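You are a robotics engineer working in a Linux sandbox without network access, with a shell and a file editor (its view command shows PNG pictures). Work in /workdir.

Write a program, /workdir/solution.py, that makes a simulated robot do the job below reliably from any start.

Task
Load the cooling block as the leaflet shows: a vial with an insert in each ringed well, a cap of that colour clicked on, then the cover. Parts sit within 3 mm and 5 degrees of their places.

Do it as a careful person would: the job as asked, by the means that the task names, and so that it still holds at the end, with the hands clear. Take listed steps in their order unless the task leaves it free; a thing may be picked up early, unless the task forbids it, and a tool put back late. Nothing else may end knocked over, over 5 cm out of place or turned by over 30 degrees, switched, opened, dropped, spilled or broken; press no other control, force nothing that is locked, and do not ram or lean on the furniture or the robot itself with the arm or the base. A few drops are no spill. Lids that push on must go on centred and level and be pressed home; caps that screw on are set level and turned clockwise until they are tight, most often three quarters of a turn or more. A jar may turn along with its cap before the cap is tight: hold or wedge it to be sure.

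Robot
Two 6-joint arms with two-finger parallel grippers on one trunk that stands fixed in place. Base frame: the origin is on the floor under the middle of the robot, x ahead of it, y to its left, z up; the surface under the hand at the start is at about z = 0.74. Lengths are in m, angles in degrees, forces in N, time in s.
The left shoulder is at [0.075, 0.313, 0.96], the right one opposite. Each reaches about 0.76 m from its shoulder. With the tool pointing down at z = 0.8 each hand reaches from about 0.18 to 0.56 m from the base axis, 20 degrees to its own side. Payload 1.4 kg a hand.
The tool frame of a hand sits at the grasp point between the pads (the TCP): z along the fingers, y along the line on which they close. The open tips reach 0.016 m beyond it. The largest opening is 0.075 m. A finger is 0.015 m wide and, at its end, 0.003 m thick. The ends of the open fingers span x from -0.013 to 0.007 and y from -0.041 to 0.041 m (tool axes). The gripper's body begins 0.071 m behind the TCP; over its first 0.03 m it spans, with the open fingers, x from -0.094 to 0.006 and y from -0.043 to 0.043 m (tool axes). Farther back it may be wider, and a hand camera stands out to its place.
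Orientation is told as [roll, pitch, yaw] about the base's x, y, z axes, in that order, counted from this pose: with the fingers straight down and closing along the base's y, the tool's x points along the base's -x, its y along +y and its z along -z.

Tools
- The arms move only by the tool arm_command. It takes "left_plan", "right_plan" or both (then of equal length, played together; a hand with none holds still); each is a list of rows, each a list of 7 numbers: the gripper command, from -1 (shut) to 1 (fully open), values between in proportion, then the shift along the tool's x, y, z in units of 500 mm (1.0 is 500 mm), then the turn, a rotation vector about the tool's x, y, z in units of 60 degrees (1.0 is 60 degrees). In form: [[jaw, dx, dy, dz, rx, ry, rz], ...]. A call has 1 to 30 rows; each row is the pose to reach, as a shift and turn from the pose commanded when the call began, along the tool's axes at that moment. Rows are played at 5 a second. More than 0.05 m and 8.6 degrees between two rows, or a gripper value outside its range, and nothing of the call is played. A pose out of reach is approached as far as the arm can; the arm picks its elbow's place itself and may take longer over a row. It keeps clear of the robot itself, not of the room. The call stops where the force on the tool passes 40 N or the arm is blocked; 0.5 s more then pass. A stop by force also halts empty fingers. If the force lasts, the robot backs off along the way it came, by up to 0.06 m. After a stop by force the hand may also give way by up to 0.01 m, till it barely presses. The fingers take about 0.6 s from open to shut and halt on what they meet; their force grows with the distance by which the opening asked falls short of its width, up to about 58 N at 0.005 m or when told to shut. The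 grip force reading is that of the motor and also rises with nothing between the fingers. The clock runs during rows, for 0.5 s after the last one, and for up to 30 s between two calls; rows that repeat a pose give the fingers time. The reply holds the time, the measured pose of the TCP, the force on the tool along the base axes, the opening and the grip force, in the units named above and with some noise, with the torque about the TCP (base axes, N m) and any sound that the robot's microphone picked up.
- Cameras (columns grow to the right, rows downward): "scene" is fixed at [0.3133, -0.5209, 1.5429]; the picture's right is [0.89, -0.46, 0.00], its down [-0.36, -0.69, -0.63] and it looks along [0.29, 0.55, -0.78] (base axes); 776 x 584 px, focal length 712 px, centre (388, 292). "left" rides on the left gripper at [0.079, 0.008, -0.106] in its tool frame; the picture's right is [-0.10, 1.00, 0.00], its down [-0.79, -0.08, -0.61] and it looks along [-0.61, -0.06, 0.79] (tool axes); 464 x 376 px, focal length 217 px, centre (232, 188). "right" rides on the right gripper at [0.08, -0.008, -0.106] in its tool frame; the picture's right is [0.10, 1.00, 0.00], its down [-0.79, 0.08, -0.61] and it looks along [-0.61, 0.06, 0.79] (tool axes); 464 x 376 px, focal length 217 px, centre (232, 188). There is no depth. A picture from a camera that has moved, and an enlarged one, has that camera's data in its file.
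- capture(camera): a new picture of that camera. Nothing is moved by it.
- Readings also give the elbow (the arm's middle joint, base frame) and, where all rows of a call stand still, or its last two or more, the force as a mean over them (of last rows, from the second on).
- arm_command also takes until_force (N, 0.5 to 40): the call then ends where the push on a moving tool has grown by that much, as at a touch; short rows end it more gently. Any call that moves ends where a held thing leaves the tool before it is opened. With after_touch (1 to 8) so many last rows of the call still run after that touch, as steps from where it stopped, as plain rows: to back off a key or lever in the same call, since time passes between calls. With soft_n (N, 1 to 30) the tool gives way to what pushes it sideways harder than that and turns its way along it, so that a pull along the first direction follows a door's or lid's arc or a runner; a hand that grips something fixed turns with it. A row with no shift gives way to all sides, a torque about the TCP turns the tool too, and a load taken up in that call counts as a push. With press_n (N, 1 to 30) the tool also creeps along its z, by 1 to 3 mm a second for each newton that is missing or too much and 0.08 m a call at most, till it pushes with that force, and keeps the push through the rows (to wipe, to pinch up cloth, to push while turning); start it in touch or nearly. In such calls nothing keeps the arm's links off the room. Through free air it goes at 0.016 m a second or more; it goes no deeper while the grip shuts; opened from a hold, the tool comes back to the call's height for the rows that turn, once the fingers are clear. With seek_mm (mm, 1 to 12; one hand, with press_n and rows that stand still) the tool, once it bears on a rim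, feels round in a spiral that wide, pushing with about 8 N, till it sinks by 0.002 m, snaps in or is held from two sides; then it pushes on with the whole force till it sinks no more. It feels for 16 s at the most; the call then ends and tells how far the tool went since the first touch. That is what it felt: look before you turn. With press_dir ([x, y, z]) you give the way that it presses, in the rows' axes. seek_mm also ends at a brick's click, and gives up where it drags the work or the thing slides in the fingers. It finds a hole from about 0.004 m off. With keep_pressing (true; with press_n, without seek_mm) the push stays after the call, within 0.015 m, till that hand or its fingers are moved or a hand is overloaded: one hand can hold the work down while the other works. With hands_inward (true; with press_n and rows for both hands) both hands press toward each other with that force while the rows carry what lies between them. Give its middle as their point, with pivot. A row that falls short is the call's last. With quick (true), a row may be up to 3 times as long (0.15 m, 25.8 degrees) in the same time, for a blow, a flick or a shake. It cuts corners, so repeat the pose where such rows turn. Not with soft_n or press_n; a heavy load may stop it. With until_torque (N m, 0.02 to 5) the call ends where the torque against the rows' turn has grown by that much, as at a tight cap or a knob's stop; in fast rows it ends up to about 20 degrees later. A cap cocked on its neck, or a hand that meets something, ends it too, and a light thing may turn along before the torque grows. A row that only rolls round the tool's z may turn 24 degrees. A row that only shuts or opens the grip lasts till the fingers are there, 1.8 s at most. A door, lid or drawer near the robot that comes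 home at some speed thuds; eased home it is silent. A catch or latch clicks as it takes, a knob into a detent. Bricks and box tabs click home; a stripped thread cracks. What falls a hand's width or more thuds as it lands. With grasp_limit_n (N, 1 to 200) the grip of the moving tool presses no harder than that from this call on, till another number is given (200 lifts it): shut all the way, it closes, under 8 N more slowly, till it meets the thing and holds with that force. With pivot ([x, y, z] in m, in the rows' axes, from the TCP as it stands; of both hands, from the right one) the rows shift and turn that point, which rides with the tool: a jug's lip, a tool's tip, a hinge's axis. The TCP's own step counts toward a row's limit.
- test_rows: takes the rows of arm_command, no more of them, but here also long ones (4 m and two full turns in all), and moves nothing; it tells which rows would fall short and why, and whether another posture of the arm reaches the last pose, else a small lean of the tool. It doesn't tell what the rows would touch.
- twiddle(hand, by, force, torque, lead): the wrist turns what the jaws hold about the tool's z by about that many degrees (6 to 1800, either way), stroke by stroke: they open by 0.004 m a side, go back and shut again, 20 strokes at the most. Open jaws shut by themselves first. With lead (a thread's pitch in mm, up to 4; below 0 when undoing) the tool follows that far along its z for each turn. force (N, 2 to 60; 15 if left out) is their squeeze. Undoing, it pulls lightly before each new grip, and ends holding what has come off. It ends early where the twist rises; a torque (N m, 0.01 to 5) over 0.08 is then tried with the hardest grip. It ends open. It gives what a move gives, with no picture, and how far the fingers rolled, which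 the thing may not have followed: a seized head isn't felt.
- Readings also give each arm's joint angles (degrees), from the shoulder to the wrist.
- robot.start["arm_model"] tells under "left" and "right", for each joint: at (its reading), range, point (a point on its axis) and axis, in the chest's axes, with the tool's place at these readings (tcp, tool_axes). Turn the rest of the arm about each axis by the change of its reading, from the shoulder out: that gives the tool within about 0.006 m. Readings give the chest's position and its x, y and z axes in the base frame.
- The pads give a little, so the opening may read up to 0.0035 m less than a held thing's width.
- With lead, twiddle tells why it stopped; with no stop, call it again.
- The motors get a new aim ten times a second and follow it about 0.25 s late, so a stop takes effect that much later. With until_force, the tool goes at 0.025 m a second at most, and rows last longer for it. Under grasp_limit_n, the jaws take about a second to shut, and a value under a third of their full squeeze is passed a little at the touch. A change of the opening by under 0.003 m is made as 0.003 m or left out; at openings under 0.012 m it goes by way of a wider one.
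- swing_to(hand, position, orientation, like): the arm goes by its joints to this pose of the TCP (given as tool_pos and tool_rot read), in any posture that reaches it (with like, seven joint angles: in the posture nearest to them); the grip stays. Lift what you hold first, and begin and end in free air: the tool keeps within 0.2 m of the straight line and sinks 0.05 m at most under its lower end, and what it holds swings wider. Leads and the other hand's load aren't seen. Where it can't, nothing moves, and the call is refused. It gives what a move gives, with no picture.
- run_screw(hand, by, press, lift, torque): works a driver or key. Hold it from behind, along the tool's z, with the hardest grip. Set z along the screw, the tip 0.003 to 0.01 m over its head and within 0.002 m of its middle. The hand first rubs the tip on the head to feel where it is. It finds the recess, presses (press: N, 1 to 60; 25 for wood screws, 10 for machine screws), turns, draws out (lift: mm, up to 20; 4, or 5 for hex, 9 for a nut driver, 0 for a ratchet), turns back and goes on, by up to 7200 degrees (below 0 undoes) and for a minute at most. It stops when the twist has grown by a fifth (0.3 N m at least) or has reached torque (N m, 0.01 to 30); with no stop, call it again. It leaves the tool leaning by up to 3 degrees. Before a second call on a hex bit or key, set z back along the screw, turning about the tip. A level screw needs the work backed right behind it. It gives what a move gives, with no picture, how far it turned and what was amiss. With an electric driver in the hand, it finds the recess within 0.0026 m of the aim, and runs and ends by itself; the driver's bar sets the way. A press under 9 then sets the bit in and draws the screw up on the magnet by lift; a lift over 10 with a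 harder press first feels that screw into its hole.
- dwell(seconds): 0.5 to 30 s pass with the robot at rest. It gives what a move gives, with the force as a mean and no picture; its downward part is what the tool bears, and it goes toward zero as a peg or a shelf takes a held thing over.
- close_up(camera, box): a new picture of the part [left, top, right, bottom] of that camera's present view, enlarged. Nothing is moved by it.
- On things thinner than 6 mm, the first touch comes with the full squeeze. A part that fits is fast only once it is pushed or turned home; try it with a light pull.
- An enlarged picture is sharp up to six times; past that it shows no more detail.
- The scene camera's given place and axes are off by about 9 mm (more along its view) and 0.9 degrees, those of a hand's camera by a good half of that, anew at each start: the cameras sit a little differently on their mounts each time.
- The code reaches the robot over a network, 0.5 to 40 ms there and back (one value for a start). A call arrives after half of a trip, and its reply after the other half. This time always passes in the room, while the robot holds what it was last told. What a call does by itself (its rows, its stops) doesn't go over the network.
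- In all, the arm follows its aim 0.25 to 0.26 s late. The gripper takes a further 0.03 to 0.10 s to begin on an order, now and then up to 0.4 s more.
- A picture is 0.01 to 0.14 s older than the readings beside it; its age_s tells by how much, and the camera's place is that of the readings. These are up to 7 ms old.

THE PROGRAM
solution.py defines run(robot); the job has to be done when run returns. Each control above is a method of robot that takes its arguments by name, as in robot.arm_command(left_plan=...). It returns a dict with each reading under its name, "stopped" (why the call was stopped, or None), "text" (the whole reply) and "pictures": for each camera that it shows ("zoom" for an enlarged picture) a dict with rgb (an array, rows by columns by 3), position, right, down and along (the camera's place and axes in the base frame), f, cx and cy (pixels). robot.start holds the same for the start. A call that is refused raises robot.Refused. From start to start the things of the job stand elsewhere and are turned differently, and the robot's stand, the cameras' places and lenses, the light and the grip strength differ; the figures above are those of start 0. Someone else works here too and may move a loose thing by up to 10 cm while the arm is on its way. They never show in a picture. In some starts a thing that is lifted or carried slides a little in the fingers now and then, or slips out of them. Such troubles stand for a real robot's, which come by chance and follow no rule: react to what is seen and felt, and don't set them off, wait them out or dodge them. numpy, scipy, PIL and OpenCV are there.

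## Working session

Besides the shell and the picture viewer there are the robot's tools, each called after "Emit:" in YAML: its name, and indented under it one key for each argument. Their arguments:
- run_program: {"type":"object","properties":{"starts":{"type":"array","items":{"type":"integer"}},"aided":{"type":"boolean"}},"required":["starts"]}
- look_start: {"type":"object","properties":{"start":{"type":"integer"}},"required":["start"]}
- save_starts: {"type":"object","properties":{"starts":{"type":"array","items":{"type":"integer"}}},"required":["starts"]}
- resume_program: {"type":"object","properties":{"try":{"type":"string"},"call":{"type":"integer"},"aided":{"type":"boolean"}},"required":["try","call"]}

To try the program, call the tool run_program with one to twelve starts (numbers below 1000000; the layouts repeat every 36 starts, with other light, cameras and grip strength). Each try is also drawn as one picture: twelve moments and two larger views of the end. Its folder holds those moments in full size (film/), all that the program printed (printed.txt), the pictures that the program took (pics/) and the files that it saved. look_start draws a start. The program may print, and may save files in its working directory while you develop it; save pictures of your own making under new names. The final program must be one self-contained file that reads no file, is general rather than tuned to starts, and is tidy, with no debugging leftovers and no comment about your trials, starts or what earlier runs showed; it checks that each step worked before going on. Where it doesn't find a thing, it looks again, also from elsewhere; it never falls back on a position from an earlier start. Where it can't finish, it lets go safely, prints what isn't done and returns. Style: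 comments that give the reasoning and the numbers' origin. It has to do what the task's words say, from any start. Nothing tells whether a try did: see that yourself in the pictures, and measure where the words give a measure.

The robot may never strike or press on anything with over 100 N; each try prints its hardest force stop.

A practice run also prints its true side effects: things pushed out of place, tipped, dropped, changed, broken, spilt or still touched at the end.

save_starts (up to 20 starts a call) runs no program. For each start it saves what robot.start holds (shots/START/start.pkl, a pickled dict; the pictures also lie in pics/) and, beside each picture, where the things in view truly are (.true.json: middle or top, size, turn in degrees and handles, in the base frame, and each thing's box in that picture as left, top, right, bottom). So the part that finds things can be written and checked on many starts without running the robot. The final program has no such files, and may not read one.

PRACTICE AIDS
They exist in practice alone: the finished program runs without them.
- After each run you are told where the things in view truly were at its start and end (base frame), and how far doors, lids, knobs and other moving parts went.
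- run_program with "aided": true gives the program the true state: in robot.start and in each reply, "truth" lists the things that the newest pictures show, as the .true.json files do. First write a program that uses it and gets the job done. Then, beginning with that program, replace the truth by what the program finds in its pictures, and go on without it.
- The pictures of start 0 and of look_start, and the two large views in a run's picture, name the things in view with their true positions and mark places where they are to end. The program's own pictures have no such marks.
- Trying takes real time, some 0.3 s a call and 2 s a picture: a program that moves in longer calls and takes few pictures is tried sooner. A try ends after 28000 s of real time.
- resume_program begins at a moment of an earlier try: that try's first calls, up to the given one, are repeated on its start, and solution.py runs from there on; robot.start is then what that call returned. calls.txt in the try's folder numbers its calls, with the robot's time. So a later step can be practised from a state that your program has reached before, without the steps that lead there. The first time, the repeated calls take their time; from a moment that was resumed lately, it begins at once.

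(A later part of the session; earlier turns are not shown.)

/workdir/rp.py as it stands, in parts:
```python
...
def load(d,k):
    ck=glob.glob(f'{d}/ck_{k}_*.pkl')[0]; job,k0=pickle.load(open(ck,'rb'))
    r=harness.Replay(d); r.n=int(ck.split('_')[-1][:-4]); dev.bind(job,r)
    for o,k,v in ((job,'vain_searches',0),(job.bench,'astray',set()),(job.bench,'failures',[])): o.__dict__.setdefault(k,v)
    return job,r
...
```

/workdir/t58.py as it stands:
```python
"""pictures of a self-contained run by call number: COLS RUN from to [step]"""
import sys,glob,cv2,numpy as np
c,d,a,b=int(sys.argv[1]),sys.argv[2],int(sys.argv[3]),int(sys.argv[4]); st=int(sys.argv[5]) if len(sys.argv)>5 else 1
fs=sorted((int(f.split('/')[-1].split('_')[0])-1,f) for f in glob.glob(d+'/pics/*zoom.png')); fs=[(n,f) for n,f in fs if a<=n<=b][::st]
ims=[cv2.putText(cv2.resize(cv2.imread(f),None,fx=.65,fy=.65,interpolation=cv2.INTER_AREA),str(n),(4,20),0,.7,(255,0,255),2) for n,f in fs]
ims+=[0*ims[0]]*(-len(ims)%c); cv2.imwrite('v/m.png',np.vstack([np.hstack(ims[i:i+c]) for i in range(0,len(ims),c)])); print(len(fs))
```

```bash
cd /workdir && python t58.py 5 runs/042_start1119 345 433 && sed -n 420,900p solution.py
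```

```text
27


def trace(shape, T, view, slack):
    """How strongly an edge of this shape's look shows at each distance across its outline."""
    points, tangents, outward = shape.outline(T, view)
    keep = view.shows(view.project(points), 3)
    if keep.sum() < 3:
        return None
    points = points[keep]
    uv, normals = view.normals(points, tangents[keep], outward[keep])
    reach = max(slack * view.pixels_per_metre(points.mean(0)), 2.0)
    steps, colour, slope = view.slopes(uv, normals, reach)
    level = ndimage.uniform_filter1d(ndimage.maximum_filter1d(colour.mean(2), 17, axis=1), 13, axis=1)
    if shape.looks is None:  # a clear thing has no colour, and its faint edges show only over some length
        contrast = np.linalg.norm(ndimage.uniform_filter1d(slope, 3, axis=0), axis=2)
        merit = contrast / (contrast + 0.02 * level + 0.001)
        merit = np.maximum(merit - 0.7 * ndimage.uniform_filter1d(merit, 25, axis=1), 0)
    else:
        contrast, like = np.linalg.norm(slope, axis=2), shape.looks(colour)
        inside, outside = np.maximum(np.roll(like, 5, axis=1), np.roll(like, 9, axis=1)), np.roll(like, -5, axis=1)
        merit = inside * (1 - 0.6 * outside) * contrast / (contrast + 0.06 * level + 0.002)
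    return dict(view=view, points=points, uv=uv, normals=normals, steps=steps, reach=reach,
                contrast=contrast, merit=merit)


def fit_outline(shape, T, views, freedom, about, slack):
    """Moves a shape from T, within its freedom, till its outline lies on edges in all views.

    A trial of many poses finds the right edges among others; least squares then refine it.
    Gives the Fit.
    """
    def placed(z):
        return nudged(T, freedom @ z, about)

    def shift_per_unit(t, z):
        own = apply(inverse(placed(z)), t["points"])
        moved = [t["view"].project(apply(placed(z + 1e-3 * e), own)) for e in np.eye(len(z))]
        return ((np.array(moved) - t["uv"]) * t["normals"]).sum(2).T / 1e-3

    z = np.zeros(freedom.shape[1])
    random = np.random.default_rng(0)
    for spread in (1.3, 0.35):
        trials = np.r_[[0 * z], spread * random.normal(size=(2500, len(z)))]
        score = -0.5 * ((z + trials) ** 2).sum(1)
        for t in filter(None, (trace(shape, placed(z), view, slack * spread) for view in views)):
            merit = ndimage.gaussian_filter1d(t["merit"], max(t["reach"] / 10, 1), axis=1, mode="constant")
            merit[:, [0, -1]] = 0
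            k = np.clip(np.round(2 * (shift_per_unit(t, z) @ trials.T - t["steps"][0])), 0, len(t["steps"]) - 1)
            score += np.take_along_axis(merit, k.astype(int), 1).sum(0)
        z = z + trials[score.argmax()]
    for narrow in (max(slack / 6, 0.7 * MM), 0.5 * MM, 0.35 * MM):
        rows, offsets, groups = [np.zeros((0, len(z)))], [np.zeros(0)], []
        for view in views:
            t = trace(shape, placed(z), view, narrow)
            good = np.zeros(0, bool)
            if t:
                near = np.exp(-0.5 * (t["steps"] / t["reach"]) ** 2)
                offset, k, _ = best_peak(t["steps"], t["contrast"], near * t["merit"] / (t["contrast"] + 1e-9))
                good = t["merit"][np.arange(len(k)), k] > 0.15
                rows.append(shift_per_unit(t, z)[good])
                offsets.append(offset[good])
            groups.append(good)
        J, r, last = np.concatenate(rows), np.concatenate(offsets), z
        z = robust_fit(lambda z: J @ (z - last) - r, z, np.ones(len(z)), 0.8, rounds=8)
    agree = np.split(np.abs(J @ (z - last) - r) < 1.3, np.cumsum([g.sum() for g in groups])[:-1])
    return Fit(placed(z), [a.sum() for a in agree], [len(g) for g in groups])


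def along_line(a, b, spacing):
    count = max(int(norm(b - a) / spacing), 1)
    return a + (np.arange(count)[:, None] + 0.5) / count * (b - a)


def straight_edges(T, edges, spacing):
    """Points, tangents and outward directions of edges given as (from, to, outward)."""
    lines = [along_line(a, b, spacing) for a, b, _ in edges]
    tangents = np.concatenate([np.tile(unit(b - a), (len(p), 1)) for (a, b, _), p in zip(edges, lines)])
    outward = np.concatenate([np.tile(unit(out), (len(p), 1)) for (_, _, out), p in zip(edges, lines)])
    return apply(T, np.concatenate(lines)), tangents @ T[:3, :3].T, outward @ T[:3, :3].T

# ---------------------------------------------------------------- the hand's shape

# A finger in the tool's axes, measured from the side, in mm: at each z its front and back
# edge, and its thickness at the front and at the back.
FINGER = np.array([[16, 5.5, -6.5, 3.1, 3.1], [14.5, 5.8, -8.5, 3.2, 3.2], [-14, 7.5, -35, 7, 5],
                   [-30, 8.5, -62, 13, 8], [-49, 9.2, -94, 25, 14], [-71, 10, -94, 38, 30]]) * MM


def finger_section(row, width, side):
    z, front, back, thick_front, thick_back = row
    corners = np.array([[front, 0, z], [back, 0, z], [back, thick_back, z], [front, thick_front, z]])
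    return (corners + [0, width / 2, 0]) * [1, side, 1]


def box_corners(low, high):
    return np.array([[x, y, z] for x in (low[0], high[0]) for y in (low[1], high[1]) for z in (low[2], high[2])])


def hand_bodies(width):
    """Convex pieces that make up the hand at this opening."""
    pieces = [np.r_[finger_section(a, width, side), finger_section(b, width, side)]
              for side in (-1, 1) for a, b in zip(FINGER, FINGER[1:])]
    return pieces + [box_corners([-0.094, -0.055, -0.101], [0.01, 0.055, -0.069])]


def hand_points(width):
    """Points on the hand's lower edges: what would touch first from above."""
    points = []
    for side in (-1, 1):
        sections = [finger_section(row, width, side) for row in FINGER]
        points += [along_line(sections[0][a], sections[0][b], 3 * MM) for a, b in ((0, 1), (3, 2))]
        for low, high in zip(sections, sections[1:]):
            spacing = 4 * MM if high[0, 2] > -0.04 else 8 * MM
            points += [low] + [along_line(a, b, spacing) for a, b in zip(low, high)]
            points.append(along_line((low[0] + low[3]) / 2, (high[0] + high[3]) / 2, spacing))
    for x, z in ((-0.094, -0.071), (-0.094, -0.101), (0.01, -0.071)):
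        points.append(along_line(np.array([x, -0.055, z]), np.array([x, 0.055, z]), 9 * MM))
    g = np.linspace(-17, 17, 4) * MM  # the camera's housing, on its stalk
    points.append(np.array([0.084, 0, -0.112]) + np.stack(np.meshgrid(g, 1.4 * g, g[[0, -1]]), -1).reshape(-1, 3))
    return np.concatenate(points)


class Fingers:
    """The outline of the fingers' ends, as their own camera sees it."""

    # From and to (mm; y counts from the pad's face) and the outward side: the tip, the pad's
    # end, the pad's back edge, and the outer front edge.
    EDGES = np.array([[[5.5, 0.1, 16], [5.5, 3.1, 16], [1, 0, 1]],
                      [[5.5, 0.1, 16], [-6.5, 0.1, 14.9], [0, -1, 0]],
                      [[-8.5, 0.1, 12.9], [-27.7, 0.1, -14], [0, -1, 0]],
                      [[5.8, 3.1, 15], [7, 5.8, -4], [0, 1, 0]]]) * MM

    def __init__(self, width):
        gap = np.array([[0, width / 2, 0], [0, width / 2, 0], [0, 0, 0]])
        self.edges = [(edge + gap) * [1, side, 1] for side in (-1, 1) for edge in self.EDGES]

    def outline(self, T, view):
        return straight_edges(T, self.edges, 0.6 * MM)

    @staticmethod
    def looks(colour):
        return np.clip((0.2 - colour.max(-1)) / 0.08, 0, 1)

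# ---------------------------------------------------------------- an arm and its camera

JOINTS = [0, 1, 3, 4, 5, 6]  # the third of the seven readings belongs to no joint
ELBOW, STRAIGHT = 2, 14 * DEG  # its place among the joints, and its reading with the arm stretched
JOINT_LAG = np.array([0.2, 0.4, 0.27, 0.2, 0.27, 0.2]) * DEG  # by which friction stops each short of its aim
JOINT_STIFFNESS = np.array([80, 80, 80, 10, 10, 10])  # N m per radian, from the torque read while pressing
FULL_OPENING = 75 * MM
CLEAR_Z = TABLE_Z + 72 * MM  # loads cross the bench this high: 15 mm over a capped vial
KNOB_CLEAR_Z = TABLE_Z + 92 * MM  # and the hands this high, 10 mm over the cover's knob
TRUNK_X, FOLDED = 0.17, 148 * DEG  # the robot keeps the hand in front of this, and the elbow's reading below that
PICTURE_SIZE = np.array([464, 376])
OPEN_HAND = hand_points(FULL_OPENING)[::3]


def wrist_of(tool):
    return apply(tool, np.array([-0.044, 0.0, -0.24]))


class Chain:
    """The arm's nominal kinematics, from the model that the robot gives."""

    def __init__(self, model, chest):
        self.home = np.radians(model["at"])[JOINTS]
        self.limits = np.radians(model["range"])[JOINTS]
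        self.points = np.array(model["point"])[JOINTS] + chest
        self.axes = unit(np.array(model["axis"])[JOINTS])
        self.home_pose = pose(nearest_rotation(np.array(model["tool_axes"]).T), model["tcp"] + chest)

    def forward(self, q):
        """The tool's pose, and its Jacobian, at these joint angles."""
        R, p = np.eye(3), np.zeros(3)
        axes, points = np.zeros((6, 3)), np.zeros((6, 3))
        for i in range(6):
            axes[i], points[i] = R @ self.axes[i], R @ self.points[i] + p
            R = R @ turn(self.axes[i] * (q[i] - self.home[i]))
            p = points[i] - R @ self.points[i]
        T = pose(R, p) @ self.home_pose
        return T, np.r_[np.cross(axes, T[:3, 3] - points).T, axes.T]

    def solve(self, T, q, forward=None):
        """Joint angles near q that give the pose T, or None."""
        q = np.array(q, float)
        for _ in range(25):
            at, J = (forward or self.forward)(q)
            error = difference(T, at)
            if np.abs(error).max() < 1e-5:
                return q
            step = np.linalg.solve(J.T @ J + 1e-6 * np.eye(6), J.T @ error)
            q += step * min(1.0, 0.4 / np.abs(step).max())
            q[ELBOW] = max(q[ELBOW], STRAIGHT + 2 * DEG)  # keeps the elbow up
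        return None


class Arm:
    """One arm, moved in true coordinates.

    The readings miss the truth by up to 2 cm and several degrees, but smoothly. Every picture
    of the block or the board tells where the camera truly was; joint offsets and gains, and
    the camera's seat, are fitted to these sightings.
    """

    # Spread of: joint offsets, joint gains, the camera's seat (shift, turn), and the shift
    # and yaw of the frame that the block's pose is given in.
    ERROR_SPREAD = np.r_[[0.035] * 6, [0.012] * 6, [0.005] * 3, [0.008] * 3, 0.025, 0.025, 0.002, 0.1]

    def __init__(self, robot, side):
        self.robot, self.side = robot, side
        start = robot.start
        self.chain = Chain(start["arm_model"][side], np.array(start["chest position"]))
        self.shoulder = self.chain.points[0]
        picture = start["pictures"][side]
        self.f, self.cast = picture["f"], np.ones(3)
        self.mount = inverse(self.chain.home_pose) @ camera_pose(picture)  # camera on the tool, as read
        self.seat = self.mount.copy()  # the same, as the fingers show it
        self.errors = np.zeros(len(self.ERROR_SPREAD))
        self.bias = np.eye(4)  # what the last picture showed beyond the model, such as the joints' play
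        self.sightings = []
        self.aim = self.chain.home_pose  # the pose last commanded, in the readings' terms
        self.aim_known = False
        self.opening = FULL_OPENING  # as last asked for
        self.held = self.grip = None  # the thing in the hand, and its pose in the tool's axes
        self.snapped = False  # whether what it last took has snapped on
        self.q = self.chain.home
        self.note(start)

    def note(self, reply):
        """Takes in the readings of a reply; the pose refines the joints' tenths of a degree."""
        R = Rotation.from_euler("xyz", reply[self.side + "_tool_rot"], degrees=True).as_matrix()
        self.read = pose(R @ FINGERS_DOWN, reply[self.side + "_tool_pos"])
        q = np.radians(reply[self.side + "_joint angles"])[JOINTS]
        T, J = self.chain.forward(q)
        weights = 0.04 * DEG / np.repeat([0.06 * MM, 0.04 * DEG], 3)
        J, missing = J * weights[:, None], difference(self.read, T) * weights
        self.q = q + np.linalg.solve(J.T @ J + np.eye(6), J.T @ missing)
        self.width = reply[self.side + "_width"]
        self.squeeze = reply[self.side + "_finger_force"]
        self.snapped |= "snap" in str(reply.get("heard"))
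        hitch = reply.get("stopped") or next((reply[key] for key in reply if "out of reach" in key), None)
        if hitch:
            self.aim, self.aim_known = self.read, False
            raise Trouble(f"the {self.side} arm was stopped: {hitch}")

    # -- where things truly are

    def camera_at(self, q, errors=None):
        e = self.errors if errors is None else errors
        T, J = self.chain.forward(q + e[:6] + e[6:12] * (q - self.chain.home))
        return self.frame(e) @ T @ self.mount @ pose(turn(e[15:18]), e[12:15]), J

    @staticmethod
    def frame(errors):
        return nudged(np.eye(4), np.r_[errors[18:21], UP * errors[21]], np.array([0.5, 0, 0]))

    def tool_at(self, q):
        camera, J = self.camera_at(q)
        return self.bias @ camera @ inverse(self.seat), J

    @property
    def tool(self):
        return self.tool_at(self.q)[0]

    def learn(self, q, camera):
        """Refits the arm's errors with one more sighting."""
        weights = 1 / np.r_[1, 1, 0.5, 2, 2, 2] / MM  # the play of the first joint spares the height
        others = [s for s in self.sightings if np.abs(s[0] - q).max() > 3 * DEG]
        self.sightings = others[-19:] + [(q, camera)]
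        self.errors = robust_fit(
            lambda e: np.concatenate([difference(self.camera_at(q, e)[0], C) * weights for q, C in self.sightings]),
            self.errors, self.ERROR_SPREAD, 2.0 if len(self.sightings) > 3 else 5.0, rounds=6)
        self.bias = np.eye(4)

    def rebase(self):
        """Puts the sightings into the robot's own frame, as they now show it; gives that change."""
        change = inverse(self.frame(self.errors * (np.arange(22) != 20)))
        self.sightings = [(q, change @ camera) for q, camera in self.sightings]
        self.errors[[18, 19, 21]] = 0
        return change

    def trust(self, view, camera):
        """Takes this true pose of a view's camera as the arm's place until the next swing."""
        view.camera = camera
        self.bias = camera @ inverse(self.camera_at(view.q)[0])

    def joints_for(self, T, bend=25 * DEG):
        """Joint angles that truly put the tool at T; or None. All margins grow with the elbow's least bend."""
        away = wrist_of(T) - self.shoulder
        if norm(away) > 0.56:  # the stretched arm's length
            return None
        roll = wrap(bearing(T[:3, 1]) - np.pi / 2 - bearing(away))
        sense = self.chain.axes[:, 2]
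        seed = np.array([bearing(away) * sense[0], 0.7, 1.4, 0.7, np.pi / 2, roll * np.sign(sense[5])])  # elbow up
        q = self.chain.solve(T, seed, self.tool_at)
        if q is None or not STRAIGHT + bend < q[ELBOW] < FOLDED + 4 * DEG - bend / 6:
            return None
        read = self.chain.forward(q)[0]
        room = min(apply(read, OPEN_HAND)[:, 0].min(), wrist_of(read)[0]) - TRUNK_X
        low, high = self.chain.limits.T
        return q if room > 0.02 * bend - 8 * MM and np.minimum(q - low, high - q).min() > bend / 6 else None

    def reaches(self, T, bend=20 * DEG, lift=60 * MM):
        """Whether the tool can be at T, and can come down to it from this much higher."""
        return self.joints_for(T, bend) is not None and self.joints_for(shifted(T, lift * UP), bend / 2) is not None

    # -- looking

    def look(self, point, half):
        """A close-up that reaches half to either side of a point, with the camera's modelled pose."""
        p = apply(inverse(self.tool @ self.seat), point)
        middle = PICTURE_SIZE / 2 + self.f * p[:2] / max(p[2], 0.02)
        reach = PICTURE_SIZE / 2 * np.clip(self.f * half / max(p[2], 0.02) / 232, 1 / 6, 1)
        middle = np.clip(middle, reach, PICTURE_SIZE - reach)
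        box = [int(round(v)) for v in (*(middle - reach), *(middle + reach))]
        picture = self.robot.close_up(camera=self.side, box=box)["pictures"]["zoom"]
        q = self.chain.solve(camera_pose(picture) @ inverse(self.mount), self.q)
        self.q = self.q if q is None else q
        view = View(picture, self.tool @ self.seat, self.cast)
        view.q = self.q
        self.hide_hand(view, view.camera @ inverse(self.seat))
        return view

    def hide_hand(self, view, tool):
        for body in hand_bodies(self.width):
            view.hide(apply(tool, body), 0.5 * MM)

    # -- moving

    def play(self, poses, **options):
        """Sends poses, in the readings' terms, as rows."""
        jaw = float(np.clip(2 * self.opening / FULL_OPENING - 1, -1, 1))
        for first in range(0, len(poses), 30):
            steps = [inverse(self.aim) @ T for T in poses[first:first + 30]]
            rows = [[jaw, *(T[:3, 3] / 0.5).tolist(), *(rotvec(T[:3, :3]) / (60 * DEG)).tolist()] for T in steps]
            reply = self.robot.arm_command(**{self.side + "_plan": rows}, **options)
            self.aim = self.aim @ steps[-1]
            self.note(reply)

    def aims_along(self, path):
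        """Rows that lead from the present aim through these joint angles, and rest at the last."""
        poses = [self.aim]
        for q in path:
            poses += between(poses[-1], self.chain.forward(q)[0], 40 * MM)
        return poses[1:] + poses[-1:] * 2

    def nearest_joints(self, T, q):
        """Joint angles near q for T, or for the nearest pose that the arm can take.

        Where the arm is too short, T is drawn back towards the shoulder; where the wrist is at a limit, it is tipped.
        """
        back = unit(flat(self.shoulder - wrist_of(T)))
        low, high = (self.chain.limits + np.array([2, -2]) * DEG).T
        for _ in range(45):
            found = self.chain.solve(T, q, self.tool_at)
            if found is None or found[ELBOW] < STRAIGHT + 10 * DEG:
                T = shifted(T, 2 * MM * back)
                continue
            excess = found - np.clip(found, low, high)
            if np.abs(excess).max() < 0.3 * DEG:
                return found
            T = pose(turn(-0.6 * self.tool_at(found)[1][3:] @ excess) @ T[:3, :3], T[:3, 3])
        raise Trouble(f"the {self.side} arm can't reach {np.round(T[:3, 3], 3)}")

    def move(self, *goals, step=15 * MM, touching=False):
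        """In straight lines through true poses, each joint aimed ahead by what friction holds it back."""
        first = q = self.q
        aims, start = [], self.tool
        for goal in goals:
            path = [q]
            for T in between(start, goal, step):
                path.append(self.nearest_joints(T, path[-1]))
            way = np.clip(np.gradient(path, axis=0) * len(path) / (0.4 * JOINT_LAG), -1, 1)
            aims += list(path + way * JOINT_LAG)
            q, start = path[-1], goal
        self.play(self.aims_along(aims))
        if not touching:
            # Each call adds a little noise to the aim. A joint that has moved freely shows where its
            # aim truly lies, and the aim of one that has stuck can't be much farther off than its lag.
            moved = np.clip((self.q - first) / (0.15 * DEG), -1, 1) * way[-1]
            self.take_aim_as(aims[-1] + 0.5 * np.maximum(moved, 0) * (self.q + way[-1] * JOINT_LAG - aims[-1]))

    def take_aim_as(self, aim):
        """What lies between the joints and their aim beyond the lag, such as a load's sag, is kept for later moves."""
        self.aim = self.chain.forward(np.clip(aim, self.q - 1.3 * JOINT_LAG, self.q + 1.3 * JOINT_LAG))[0]

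    def settle(self, T, across, height, tries=3):
        """Moves again till the tool is this near to T; tells whether it is."""
        for left in range(tries, -1, -1):
            error = difference(T, self.tool)
            if norm(error[:2]) < across and abs(error[2]) < height:
                return True
            if left:
                self.move(T, step=4 * MM)
        return False

    def swing(self, T):
        """To T by the robot's own path through free air."""
        self.bias = np.eye(4)
        q = self.joints_for(T, bend=8 * DEG)
        if q is None:
            raise Trouble(f"the {self.side} arm can't reach {np.round(T[:3, 3], 3)}")
        self.swing_joints(q)

    def swing_joints(self, q):
        """Rows count from the aim, which a stop leaves unknown; a swing sets it anew."""
        aim = self.chain.forward(q)[0]
        angles = Rotation.from_matrix(aim[:3, :3] @ FINGERS_DOWN).as_euler("xyz", degrees=True)
        self.note(self.robot.swing_to(hand=self.side, position=aim[:3, 3].tolist(), orientation=angles.tolist(),
                                      like=np.degrees(np.insert(q, 2, 0.0)).tolist()))
        self.aim, self.aim_known = aim, True
        self.rest()
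        self.take_aim_as(q)

    def rest(self):
        """After a long move the hand comes to rest later than its readings do."""
        self.note(self.robot.dwell(seconds=1.0))

    def hanging(self, T):
        """The heights of the lowest points of the hand, and of its load, with the tool at T."""
        load = apply(T @ self.grip, self.held.hull())[:, 2].min() if self.held else np.inf
        return np.array([apply(T, hand_points(self.opening))[:, 2].min(), load])

    def above(self, T, heights=(KNOB_CLEAR_Z, CLEAR_Z)):
        """T, raised till neither the hand nor its load hangs below these heights."""
        return shifted(T, UP * max((heights - self.hanging(T)).max(), 0))

    def rise(self):
        """Straight up into free air."""
        T = self.above(self.tool)
        if T[2, 3] > self.tool[2, 3] + 4 * MM:
            self.move(T, step=8 * MM)

    def travel(self, T):
        """Up, and across to above T."""
        self.rise()
        if not self.aim_known:
            self.swing_joints(self.q)
        self.bias = np.eye(4)
        stops = [self.tool, T]
        q = self.joints_for(T, bend=0)
        if q is not None and np.abs(q - self.q).max() > 100 * DEG:  # the shorter turn may lead past the wrist's limit
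            halfway = self.tool_at((self.q + q) / 2)[0]
            stops.insert(1, pose(halfway[:3, :3], (T[:3, 3] + self.tool[:3, 3]) / 2))
        stops = [self.above(stop) for stop in stops]
        way = [self.above(stop) for a, b in zip(stops, stops[1:]) for stop in between(a, b, 0.1, 21 * DEG)]
        self.move(*way, step=35 * MM)
        self.rest()

    def set_jaws(self, opening, rows=3, **options):
        self.opening = opening
        self.play([self.aim] * rows, **options)

    @property
    def gripping(self):
        """Whether something keeps the jaws from closing as far as they were told; empty, they read under 1 N."""
        return self.width > self.opening + 0.8 * MM and self.squeeze > 3

    def push(self, q, point, forces):
        """Pushes straight down at a point with these forces in turn, while the joints stay at q.

        The joints are springs, the wrist's far softer than the shoulder's. An aim simply set
        lower would tip the hand and push sideways; so each joint is aimed by its own torque.
        """
        T, J = self.tool_at(q)
        torque = J.T @ np.r_[-UP, np.cross(point - T[:3, 3], -UP)]
        self.play(self.aims_along([q + force * torque / JOINT_STIFFNESS for force in forces]))

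    def touch_down(self, T):
        """Lowers the hand to T and on till something holds it up; then takes the push off."""
        for beyond in (4 * MM, 8 * MM, 12 * MM):
            self.move(shifted(T, -beyond * UP), step=2.5 * MM, touching=True)
            if self.tool[2, 3] > T[2, 3] - beyond + 2.5 * MM:
                break
        self.push(self.q, T[:3, 3], [1])

# ---------------------------------------------------------------- the small parts

def has_colour(rgb, colour, strictness=1.0):
    """Where a picture has a part's colour; less strictly, also where shade or sheen dulls it."""
    if colour == "black":
```

View /workdir/v/m.png

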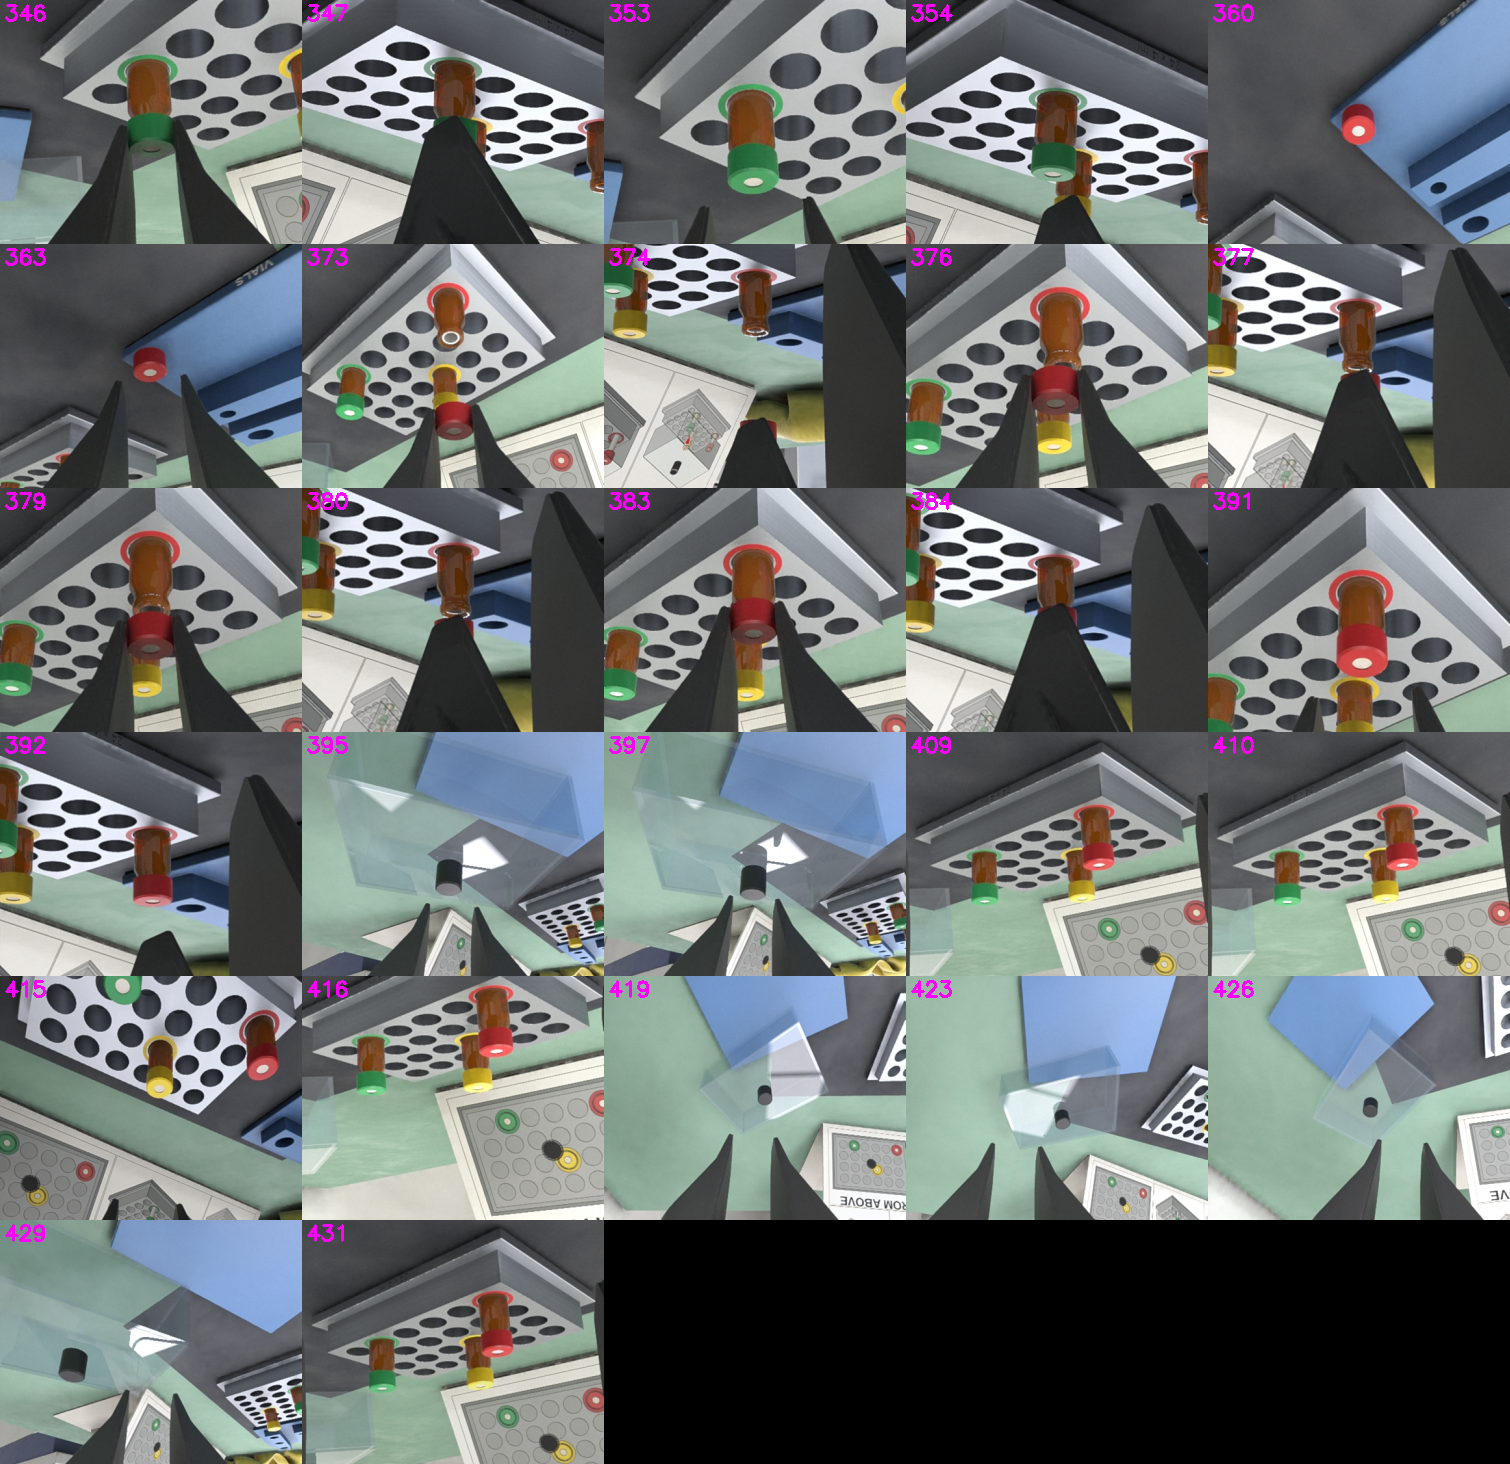

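```bash
cd /workdir && cat > t59.py <<'E'
"""for each self-contained run: the first pictures after the last insert went in (shows the vials' mouths)"""
import sys,glob,cv2,json,numpy as np
rows=[]
for d in sys.argv[1:]:
    fs=sorted((int(f.split('/')[-1].split('_')[0]),f) for f in glob.glob(d+'/pics/*zoom.png'))
    # pictures from above the block, with the first cap in the fingers, lie about two thirds into the run
    out=[]
    for n,f in fs:
        j=json.load(open(f[:-4]+'.json'))
        out.append((n,f))
    k=len(out)
    sel=out[int(k*.60):int(k*.86):max(1,int(k*.26/14))][:14]
    ims=[cv2.putText(cv2.resize(cv2.imread(f),(232,188),interpolation=cv2.INTER_AREA),d[-4:]+':'+str(n),(4,16),0,.5,(255,0,255),1) for n,f in sel]
    ims+=[0*ims[0]]*(14-len(ims))
    rows+= [np.hstack(ims[:7]),np.hstack(ims[7:])]
cv2.imwrite('v/m.png',np.vstack(rows))
E
python t59.py runs/042_start1145 runs/042_start1135 runs/042_start1121 runs/042_start1126 && echo ok
```

```text
ok
```

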